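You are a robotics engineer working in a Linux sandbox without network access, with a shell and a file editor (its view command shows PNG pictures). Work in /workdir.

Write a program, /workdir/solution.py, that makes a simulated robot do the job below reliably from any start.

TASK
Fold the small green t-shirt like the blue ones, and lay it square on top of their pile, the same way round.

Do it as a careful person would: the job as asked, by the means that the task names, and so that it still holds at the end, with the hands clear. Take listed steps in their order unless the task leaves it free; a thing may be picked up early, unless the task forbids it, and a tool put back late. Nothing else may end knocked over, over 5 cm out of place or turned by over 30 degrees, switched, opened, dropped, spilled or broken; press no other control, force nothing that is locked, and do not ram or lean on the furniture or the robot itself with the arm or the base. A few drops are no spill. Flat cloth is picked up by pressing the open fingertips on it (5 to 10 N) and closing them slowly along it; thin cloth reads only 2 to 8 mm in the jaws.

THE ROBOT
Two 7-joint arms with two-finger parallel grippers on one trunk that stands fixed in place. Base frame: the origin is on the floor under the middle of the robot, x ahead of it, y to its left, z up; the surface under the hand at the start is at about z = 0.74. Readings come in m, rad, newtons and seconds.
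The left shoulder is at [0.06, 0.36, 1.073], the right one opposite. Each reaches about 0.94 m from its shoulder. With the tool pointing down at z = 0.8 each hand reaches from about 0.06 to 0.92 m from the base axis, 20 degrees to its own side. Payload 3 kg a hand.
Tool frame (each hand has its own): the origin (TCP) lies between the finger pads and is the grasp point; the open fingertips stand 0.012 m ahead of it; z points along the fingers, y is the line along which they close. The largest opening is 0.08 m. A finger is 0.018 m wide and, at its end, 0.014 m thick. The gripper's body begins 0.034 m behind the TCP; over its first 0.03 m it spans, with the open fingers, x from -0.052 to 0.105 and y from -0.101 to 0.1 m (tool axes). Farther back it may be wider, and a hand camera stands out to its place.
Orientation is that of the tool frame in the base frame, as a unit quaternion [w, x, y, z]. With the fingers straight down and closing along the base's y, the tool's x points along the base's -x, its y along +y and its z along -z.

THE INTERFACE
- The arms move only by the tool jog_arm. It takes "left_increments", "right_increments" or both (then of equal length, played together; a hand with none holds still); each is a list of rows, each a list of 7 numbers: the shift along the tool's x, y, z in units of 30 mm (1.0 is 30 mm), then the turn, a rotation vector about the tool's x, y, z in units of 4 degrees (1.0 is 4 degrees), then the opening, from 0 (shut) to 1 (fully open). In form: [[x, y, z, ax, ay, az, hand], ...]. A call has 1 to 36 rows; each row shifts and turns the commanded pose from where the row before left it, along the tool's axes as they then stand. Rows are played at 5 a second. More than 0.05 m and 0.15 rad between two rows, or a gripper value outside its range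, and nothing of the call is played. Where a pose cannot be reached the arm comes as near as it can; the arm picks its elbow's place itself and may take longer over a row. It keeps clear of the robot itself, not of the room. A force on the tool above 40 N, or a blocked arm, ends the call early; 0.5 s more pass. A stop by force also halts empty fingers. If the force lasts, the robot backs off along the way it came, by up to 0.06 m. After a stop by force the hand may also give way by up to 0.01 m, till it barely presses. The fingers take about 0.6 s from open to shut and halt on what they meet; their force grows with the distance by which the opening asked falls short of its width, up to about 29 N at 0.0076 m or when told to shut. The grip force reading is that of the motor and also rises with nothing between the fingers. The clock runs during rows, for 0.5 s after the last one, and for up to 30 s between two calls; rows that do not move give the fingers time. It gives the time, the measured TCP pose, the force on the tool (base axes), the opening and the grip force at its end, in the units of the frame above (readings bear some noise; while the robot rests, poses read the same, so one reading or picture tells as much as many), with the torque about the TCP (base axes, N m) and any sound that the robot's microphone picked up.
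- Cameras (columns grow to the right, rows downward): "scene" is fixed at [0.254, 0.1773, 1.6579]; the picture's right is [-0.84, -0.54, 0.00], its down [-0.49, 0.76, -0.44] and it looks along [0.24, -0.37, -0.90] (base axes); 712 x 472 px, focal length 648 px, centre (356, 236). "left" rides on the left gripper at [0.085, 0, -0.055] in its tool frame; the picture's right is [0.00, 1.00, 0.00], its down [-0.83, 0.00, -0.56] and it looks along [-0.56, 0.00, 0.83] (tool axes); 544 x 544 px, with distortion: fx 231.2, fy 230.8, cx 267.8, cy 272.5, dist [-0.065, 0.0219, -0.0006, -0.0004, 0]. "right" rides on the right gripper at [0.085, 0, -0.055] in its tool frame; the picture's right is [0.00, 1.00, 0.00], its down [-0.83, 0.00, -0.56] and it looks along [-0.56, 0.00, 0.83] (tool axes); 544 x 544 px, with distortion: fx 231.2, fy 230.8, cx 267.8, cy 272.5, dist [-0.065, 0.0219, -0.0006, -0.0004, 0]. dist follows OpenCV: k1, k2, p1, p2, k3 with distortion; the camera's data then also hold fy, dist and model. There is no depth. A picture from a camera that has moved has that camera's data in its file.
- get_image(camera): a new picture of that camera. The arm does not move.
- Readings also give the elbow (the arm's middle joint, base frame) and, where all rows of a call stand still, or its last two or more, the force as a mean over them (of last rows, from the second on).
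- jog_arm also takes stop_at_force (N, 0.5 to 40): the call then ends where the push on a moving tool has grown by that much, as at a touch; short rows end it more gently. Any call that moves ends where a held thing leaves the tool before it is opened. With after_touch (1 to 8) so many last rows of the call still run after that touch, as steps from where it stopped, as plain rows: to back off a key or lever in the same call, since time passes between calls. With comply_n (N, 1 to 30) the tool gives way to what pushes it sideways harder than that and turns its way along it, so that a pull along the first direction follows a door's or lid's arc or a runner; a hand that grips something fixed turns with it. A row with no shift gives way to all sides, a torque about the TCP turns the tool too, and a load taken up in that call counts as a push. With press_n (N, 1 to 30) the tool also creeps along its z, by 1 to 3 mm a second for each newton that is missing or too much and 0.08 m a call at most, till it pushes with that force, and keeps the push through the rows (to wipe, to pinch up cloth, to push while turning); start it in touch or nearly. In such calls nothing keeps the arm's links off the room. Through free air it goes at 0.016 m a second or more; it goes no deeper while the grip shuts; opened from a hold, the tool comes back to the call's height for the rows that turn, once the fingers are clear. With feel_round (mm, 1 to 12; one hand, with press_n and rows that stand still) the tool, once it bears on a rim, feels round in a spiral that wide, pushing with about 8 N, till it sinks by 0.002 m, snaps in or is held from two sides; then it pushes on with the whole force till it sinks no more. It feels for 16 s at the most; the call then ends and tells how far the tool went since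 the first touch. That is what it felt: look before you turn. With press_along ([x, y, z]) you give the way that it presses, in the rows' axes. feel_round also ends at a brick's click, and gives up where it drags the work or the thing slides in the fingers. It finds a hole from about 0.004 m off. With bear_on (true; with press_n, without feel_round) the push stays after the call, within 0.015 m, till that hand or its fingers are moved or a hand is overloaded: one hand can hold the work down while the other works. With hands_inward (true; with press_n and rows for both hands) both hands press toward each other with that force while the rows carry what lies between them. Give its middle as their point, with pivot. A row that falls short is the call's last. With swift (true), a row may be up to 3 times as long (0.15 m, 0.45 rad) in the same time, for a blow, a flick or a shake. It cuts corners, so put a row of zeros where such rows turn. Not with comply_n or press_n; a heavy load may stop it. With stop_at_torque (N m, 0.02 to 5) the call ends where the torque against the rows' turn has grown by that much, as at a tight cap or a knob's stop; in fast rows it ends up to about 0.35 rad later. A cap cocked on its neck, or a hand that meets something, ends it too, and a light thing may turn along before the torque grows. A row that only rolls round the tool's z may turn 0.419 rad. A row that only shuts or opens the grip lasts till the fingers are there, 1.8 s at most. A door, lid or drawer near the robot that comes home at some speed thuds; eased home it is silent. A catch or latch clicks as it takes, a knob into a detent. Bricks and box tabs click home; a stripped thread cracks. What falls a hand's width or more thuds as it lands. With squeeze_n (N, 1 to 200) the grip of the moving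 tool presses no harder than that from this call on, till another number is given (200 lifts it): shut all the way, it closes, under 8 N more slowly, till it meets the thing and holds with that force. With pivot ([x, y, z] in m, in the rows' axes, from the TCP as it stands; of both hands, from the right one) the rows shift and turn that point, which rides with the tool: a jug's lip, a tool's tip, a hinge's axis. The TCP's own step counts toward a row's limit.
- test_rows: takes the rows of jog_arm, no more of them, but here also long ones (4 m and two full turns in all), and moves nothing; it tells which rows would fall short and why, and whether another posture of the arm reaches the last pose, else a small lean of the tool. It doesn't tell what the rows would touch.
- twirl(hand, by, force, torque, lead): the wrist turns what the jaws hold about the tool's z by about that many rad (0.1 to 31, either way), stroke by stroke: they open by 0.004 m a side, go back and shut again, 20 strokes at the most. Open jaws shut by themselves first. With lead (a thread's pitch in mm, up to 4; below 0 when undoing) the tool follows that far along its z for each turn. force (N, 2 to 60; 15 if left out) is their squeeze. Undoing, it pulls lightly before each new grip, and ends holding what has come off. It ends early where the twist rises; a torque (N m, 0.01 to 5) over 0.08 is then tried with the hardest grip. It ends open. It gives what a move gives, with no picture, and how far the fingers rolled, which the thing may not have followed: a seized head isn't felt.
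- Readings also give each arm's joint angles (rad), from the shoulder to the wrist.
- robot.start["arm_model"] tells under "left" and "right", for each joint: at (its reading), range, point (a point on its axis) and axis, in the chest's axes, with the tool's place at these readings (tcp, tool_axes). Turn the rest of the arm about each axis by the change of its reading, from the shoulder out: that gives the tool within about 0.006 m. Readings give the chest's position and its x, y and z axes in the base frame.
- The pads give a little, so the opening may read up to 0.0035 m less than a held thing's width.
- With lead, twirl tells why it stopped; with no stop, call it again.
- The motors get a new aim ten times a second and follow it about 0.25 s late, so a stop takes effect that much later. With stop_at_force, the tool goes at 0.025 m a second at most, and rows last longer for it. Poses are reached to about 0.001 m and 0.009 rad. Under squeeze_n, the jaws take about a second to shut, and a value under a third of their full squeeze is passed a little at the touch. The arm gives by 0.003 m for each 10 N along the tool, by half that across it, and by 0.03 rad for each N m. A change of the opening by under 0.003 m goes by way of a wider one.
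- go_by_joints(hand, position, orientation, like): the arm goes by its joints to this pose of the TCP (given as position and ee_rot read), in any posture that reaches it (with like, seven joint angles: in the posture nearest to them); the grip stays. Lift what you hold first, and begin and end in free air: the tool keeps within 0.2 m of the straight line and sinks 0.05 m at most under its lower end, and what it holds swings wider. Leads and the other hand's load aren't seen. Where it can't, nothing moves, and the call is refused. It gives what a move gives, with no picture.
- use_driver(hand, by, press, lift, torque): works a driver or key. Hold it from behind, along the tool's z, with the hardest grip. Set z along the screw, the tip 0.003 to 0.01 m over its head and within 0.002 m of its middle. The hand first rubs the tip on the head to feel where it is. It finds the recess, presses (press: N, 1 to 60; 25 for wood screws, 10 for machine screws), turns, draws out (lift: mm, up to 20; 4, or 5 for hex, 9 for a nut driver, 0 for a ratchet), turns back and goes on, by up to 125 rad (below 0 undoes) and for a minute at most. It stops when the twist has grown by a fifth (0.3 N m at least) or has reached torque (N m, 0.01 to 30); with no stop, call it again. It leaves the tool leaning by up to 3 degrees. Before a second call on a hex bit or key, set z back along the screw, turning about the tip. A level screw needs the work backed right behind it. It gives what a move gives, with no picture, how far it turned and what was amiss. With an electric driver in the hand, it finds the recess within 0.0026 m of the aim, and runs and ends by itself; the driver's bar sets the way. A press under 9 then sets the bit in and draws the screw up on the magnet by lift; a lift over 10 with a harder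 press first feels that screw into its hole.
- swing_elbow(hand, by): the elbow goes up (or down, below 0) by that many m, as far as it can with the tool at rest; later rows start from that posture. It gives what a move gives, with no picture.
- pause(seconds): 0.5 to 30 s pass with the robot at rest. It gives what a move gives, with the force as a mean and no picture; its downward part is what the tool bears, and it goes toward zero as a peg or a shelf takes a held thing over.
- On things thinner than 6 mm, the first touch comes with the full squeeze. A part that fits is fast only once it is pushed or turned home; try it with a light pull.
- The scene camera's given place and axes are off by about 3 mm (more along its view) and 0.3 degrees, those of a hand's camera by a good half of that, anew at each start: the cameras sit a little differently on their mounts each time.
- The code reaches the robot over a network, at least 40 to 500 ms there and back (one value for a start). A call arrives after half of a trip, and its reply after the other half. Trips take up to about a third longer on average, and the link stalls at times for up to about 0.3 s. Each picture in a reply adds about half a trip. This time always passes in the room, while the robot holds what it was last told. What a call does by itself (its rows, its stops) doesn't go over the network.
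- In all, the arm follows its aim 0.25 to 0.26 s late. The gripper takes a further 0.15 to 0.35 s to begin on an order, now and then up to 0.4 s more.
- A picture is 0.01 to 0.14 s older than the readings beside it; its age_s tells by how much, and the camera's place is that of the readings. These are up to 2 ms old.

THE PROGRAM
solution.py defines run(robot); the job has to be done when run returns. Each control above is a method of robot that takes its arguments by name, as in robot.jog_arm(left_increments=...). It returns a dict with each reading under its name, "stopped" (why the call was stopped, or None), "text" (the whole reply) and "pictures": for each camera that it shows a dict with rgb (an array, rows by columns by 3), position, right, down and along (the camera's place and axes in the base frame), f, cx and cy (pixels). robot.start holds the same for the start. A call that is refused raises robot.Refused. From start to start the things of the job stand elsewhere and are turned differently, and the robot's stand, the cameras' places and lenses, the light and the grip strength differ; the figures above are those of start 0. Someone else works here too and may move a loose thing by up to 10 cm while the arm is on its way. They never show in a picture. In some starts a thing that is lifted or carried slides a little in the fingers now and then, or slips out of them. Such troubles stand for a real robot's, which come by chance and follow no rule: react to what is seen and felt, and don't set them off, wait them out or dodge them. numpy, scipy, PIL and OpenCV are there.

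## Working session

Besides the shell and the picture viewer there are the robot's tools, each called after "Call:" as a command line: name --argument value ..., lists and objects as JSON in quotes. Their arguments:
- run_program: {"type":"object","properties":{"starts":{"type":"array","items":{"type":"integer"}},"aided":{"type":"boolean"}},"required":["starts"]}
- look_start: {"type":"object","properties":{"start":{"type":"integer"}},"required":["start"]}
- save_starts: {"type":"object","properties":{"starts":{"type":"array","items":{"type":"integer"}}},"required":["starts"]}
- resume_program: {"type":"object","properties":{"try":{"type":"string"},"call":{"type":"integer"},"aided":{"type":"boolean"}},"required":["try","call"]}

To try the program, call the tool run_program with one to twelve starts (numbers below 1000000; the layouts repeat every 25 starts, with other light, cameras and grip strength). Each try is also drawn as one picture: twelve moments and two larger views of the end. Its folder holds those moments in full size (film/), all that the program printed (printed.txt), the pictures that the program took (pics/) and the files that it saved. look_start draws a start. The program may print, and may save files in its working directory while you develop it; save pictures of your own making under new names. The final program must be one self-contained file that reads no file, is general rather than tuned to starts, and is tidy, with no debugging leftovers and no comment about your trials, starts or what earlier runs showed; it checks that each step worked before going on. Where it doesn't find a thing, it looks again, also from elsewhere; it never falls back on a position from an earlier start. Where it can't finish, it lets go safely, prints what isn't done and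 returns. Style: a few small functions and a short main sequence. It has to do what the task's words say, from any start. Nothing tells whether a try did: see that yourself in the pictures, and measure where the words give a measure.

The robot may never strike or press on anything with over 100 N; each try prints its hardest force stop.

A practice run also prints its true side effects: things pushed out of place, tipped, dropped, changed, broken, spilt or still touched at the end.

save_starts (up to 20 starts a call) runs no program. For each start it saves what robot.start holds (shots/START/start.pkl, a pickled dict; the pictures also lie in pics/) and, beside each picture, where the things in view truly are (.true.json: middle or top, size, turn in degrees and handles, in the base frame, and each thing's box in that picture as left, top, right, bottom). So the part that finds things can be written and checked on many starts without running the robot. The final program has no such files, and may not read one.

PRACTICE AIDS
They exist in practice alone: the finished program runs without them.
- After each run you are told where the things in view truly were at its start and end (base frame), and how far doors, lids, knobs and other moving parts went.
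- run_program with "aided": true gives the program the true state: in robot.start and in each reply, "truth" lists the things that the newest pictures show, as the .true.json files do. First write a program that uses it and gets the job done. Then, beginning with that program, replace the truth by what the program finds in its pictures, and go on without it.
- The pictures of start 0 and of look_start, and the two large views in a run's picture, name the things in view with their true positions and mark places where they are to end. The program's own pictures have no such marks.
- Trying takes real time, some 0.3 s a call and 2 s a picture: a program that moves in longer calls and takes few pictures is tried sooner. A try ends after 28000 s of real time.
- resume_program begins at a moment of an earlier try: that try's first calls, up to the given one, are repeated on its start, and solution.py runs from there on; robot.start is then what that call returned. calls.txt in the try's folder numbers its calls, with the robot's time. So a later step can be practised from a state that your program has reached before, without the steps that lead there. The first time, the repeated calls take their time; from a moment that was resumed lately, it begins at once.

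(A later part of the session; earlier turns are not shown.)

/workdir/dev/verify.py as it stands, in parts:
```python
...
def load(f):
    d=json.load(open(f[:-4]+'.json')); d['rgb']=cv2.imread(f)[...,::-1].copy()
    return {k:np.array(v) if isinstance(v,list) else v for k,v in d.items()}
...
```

View /workdir/dev/a.png

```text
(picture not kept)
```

Call:
run_program --starts '[624,635,660,685,632,641]'

```text
start 624: the program ran to its end; ended at 144 s after 84 calls; force stops 0; side effects: none; picture: runs/026_start624/film.png
truly, at the start (base frame, m): small green t-shirt middle [0.548, 0.093, 0.742]; folded blue t-shirt middle [0.531, -0.402, 0.771], turned -121.0 degrees; folded blue t-shirt middle [0.54, -0.399, 0.75], turned -123.0 degrees
truly, at the end (base frame, m): small green t-shirt middle [0.528, -0.4, 0.793]; folded blue t-shirt middle [0.53, -0.402, 0.771], turned -121.0 degrees; folded blue t-shirt middle [0.54, -0.399, 0.75], turned -123.0 degrees
The green shirt lies folded on the pile.

start 635: the program ran to its end; ended at 170 s after 95 calls; force stops 0; side effects: none; picture: runs/026_start635/film.png
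truly, at the start (base frame, m): small green t-shirt middle [0.66, 0.181, 0.742]; folded blue t-shirt middle [0.666, -0.365, 0.771], turned -65.0 degrees; folded blue t-shirt middle [0.673, -0.359, 0.75], turned -67.0 degrees
truly, at the end (base frame, m): small green t-shirt middle [0.661, -0.366, 0.793]; folded blue t-shirt middle [0.666, -0.365, 0.771], turned -65.0 degrees; folded blue t-shirt middle [0.673, -0.359, 0.75], turned -67.0 degrees
The green shirt lies folded on the pile.

start 660: the program ran to its end; ended at 171 s after 95 calls; force stops 0; side effects: none; picture: runs/026_start660/film.png
truly, at the start (base frame, m): small green t-shirt middle [0.66, 0.181, 0.742]; folded blue t-shirt middle [0.666, -0.365, 0.771], turned -65.0 degrees; folded blue t-shirt middle [0.673, -0.359, 0.75], turned -67.0 degrees
truly, at the end (base frame, m): small green t-shirt middle [0.664, -0.366, 0.794]; folded blue t-shirt middle [0.651, -0.371, 0.771], turned -65.0 degrees; folded blue t-shirt middle [0.669, -0.36, 0.75], turned -67.0 degrees
The green shirt lies folded on the pile.

start 685: the program ran to its end; ended at 172 s after 95 calls; force stops 0; side effects: none; picture: runs/026_start685/film.png
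truly, at the start (base frame, m): small green t-shirt middle [0.66, 0.181, 0.742]; folded blue t-shirt middle [0.666, -0.364, 0.771], turned -65.0 degrees; folded blue t-shirt middle [0.673, -0.359, 0.75], turned -67.0 degrees
truly, at the end (base frame, m): small green t-shirt middle [0.661, -0.359, 0.793]; folded blue t-shirt middle [0.658, -0.368, 0.771], turned -65.0 degrees; folded blue t-shirt middle [0.672, -0.359, 0.75], turned -67.0 degrees
The green shirt lies folded on the pile.

start 632: the program ran to its end; ended at 168 s after 93 calls; force stops 0; side effects: none; picture: runs/026_start632/film.png
truly, at the start (base frame, m): small green t-shirt middle [0.626, 0.09, 0.742]; folded blue t-shirt middle [0.497, -0.37, 0.771], turned -87.0 degrees; folded blue t-shirt middle [0.509, -0.364, 0.75], turned -89.0 degrees
truly, at the end (base frame, m): small green t-shirt middle [0.498, -0.366, 0.794]; folded blue t-shirt middle [0.497, -0.37, 0.771], turned -87.0 degrees; folded blue t-shirt middle [0.509, -0.364, 0.75], turned -89.0 degrees
The green shirt lies folded on the pile.

start 641: the program ran to its end; ended at 153 s after 95 calls; force stops 0; side effects: none; picture: runs/026_start641/film.png
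truly, at the start (base frame, m): small green t-shirt middle [0.597, 0.107, 0.742]; folded blue t-shirt middle [0.636, -0.351, 0.771], turned -122.0 degrees; folded blue t-shirt middle [0.644, -0.348, 0.75], turned -125.0 degrees
truly, at the end (base frame, m): small green t-shirt middle [0.637, -0.35, 0.793]; folded blue t-shirt middle [0.631, -0.348, 0.771], turned -122.0 degrees; folded blue t-shirt middle [0.643, -0.348, 0.75], turned -125.0 degrees
The green shirt lies folded on the pile.
```

```bash
cd /workdir && md5sum solution.py && python3 dev/verify.py 026
```

```text
7f94e13519394a60848cebb750e28933  solution.py
624 off mm [2. 1.] turn 2.7 size 0.224x0.190
632 off mm [9. 6.] turn 4.3 size 0.226x0.182
635 off mm [ 3. -0.] turn -0.4 size 0.221x0.188
641 off mm [8. 1.] turn -0.7 size 0.221x0.183
660 off mm [ 3. -1.] turn 0.4 size 0.225x0.179
685 off mm [2. 7.] turn 4.9 size 0.220x0.185
```

View /workdir/dev/a.png

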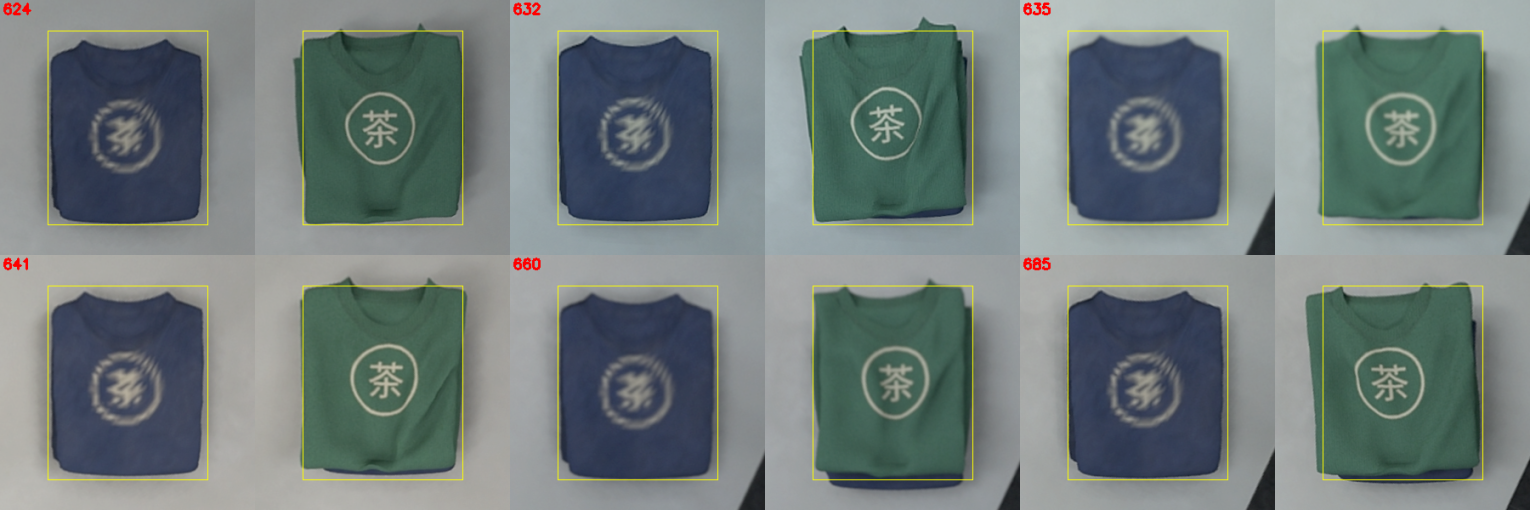

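```bash
cd /workdir && python3 - <<'E'
import glob,json,re,numpy as np
for d in sorted(glob.glob('runs/02[456]_*')):
    calls=[l.split() for l in open(d+'/calls.txt') if l[0].isdigit()]
    seq=''.join('j' if c[-1]=='jog_arm' else 'p' for c in calls)
    P=[json.load(open(f)) for f in sorted(glob.glob(d+'/pics/*.json')) if '000_' not in f]
    out=[];i=0
    for m in re.finditer(r'(p+)(j*)',seq):
        n=len(m[1]); z=P[i]['position'][2]; i+=n
        out.append(('H' if z<1.0 else 'L')+('%d:%d'%(n,len(m[2])) if z<1.0 else str(n)))
    print(d[9:],len(calls),' '.join(o for o in out if o[0]=='H'))
E
```

```text
start600 86 H2:6 H2:6 H2:5 H2:5 H1:5 H1:5
start601 75 H2:6 H2:6 H2:5 H1:5 H1:5
start602 74 H2:6 H2:6 H2:5 H1:4 H1:5
start603 84 H2:4 H2:6 H2:6 H2:5 H1:5 H1:5
start604 86 H2:6 H2:6 H2:5 H2:5 H1:5 H1:5
start605 84 H2:4 H2:6 H2:6 H2:5 H1:5 H1:5
start606 86 H2:6 H2:6 H2:5 H2:5 H1:5 H1:5
start607 95 H2:4 H2:6 H2:6 H2:5 H2:5 H1:5 H1:5
start608 84 H2:4 H2:6 H2:6 H2:5 H1:5 H1:5
start609 84 H2:4 H2:6 H2:6 H2:5 H1:5 H1:5
start610 104 H2:4 H2:4 H2:6 H2:6 H2:5 H2:5 H1:5 H1:5
start611 75 H2:6 H2:6 H2:5 H1:5 H1:5
start612 84 H2:4 H2:6 H2:6 H2:5 H1:5 H1:5
start613 86 H2:6 H2:6 H2:5 H2:5 H1:5 H1:5
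start614 84 H2:4 H2:6 H2:6 H2:5 H1:5 H1:5
start615 84 H2:4 H2:6 H2:6 H2:5 H1:5 H1:5
start616 95 H2:4 H2:6 H2:6 H2:5 H2:5 H1:5 H1:5
start617 75 H2:6 H2:6 H2:5 H1:5 H1:5
start618 84 H2:4 H2:6 H2:6 H2:5 H1:5 H1:5
start619 84 H2:4 H2:6 H2:6 H2:5 H1:5 H1:5
start620 75 H2:6 H2:6 H2:5 H1:5 H1:5
start621 84 H2:4 H2:6 H2:6 H2:5 H1:5 H1:5
start622 75 H2:6 H2:6 H2:5 H1:5 H1:5
start623 84 H2:4 H2:6 H2:6 H2:5 H1:5 H1:5
start624 84 H2:4 H2:6 H2:6 H2:5 H1:5 H1:5
start632 93 H2:4 H2:4 H2:6 H2:6 H2:5 H1:5 H1:5
start635 95 H2:4 H2:6 H2:6 H2:5 H2:5 H1:5 H1:5
start641 95 H2:4 H2:6 H2:6 H2:5 H2:5 H1:5 H1:5
start660 95 H2:4 H2:6 H2:6 H2:5 H2:5 H1:5 H1:5
start685 95 H2:4 H2:6 H2:6 H2:5 H2:5 H1:5 H1:5
```

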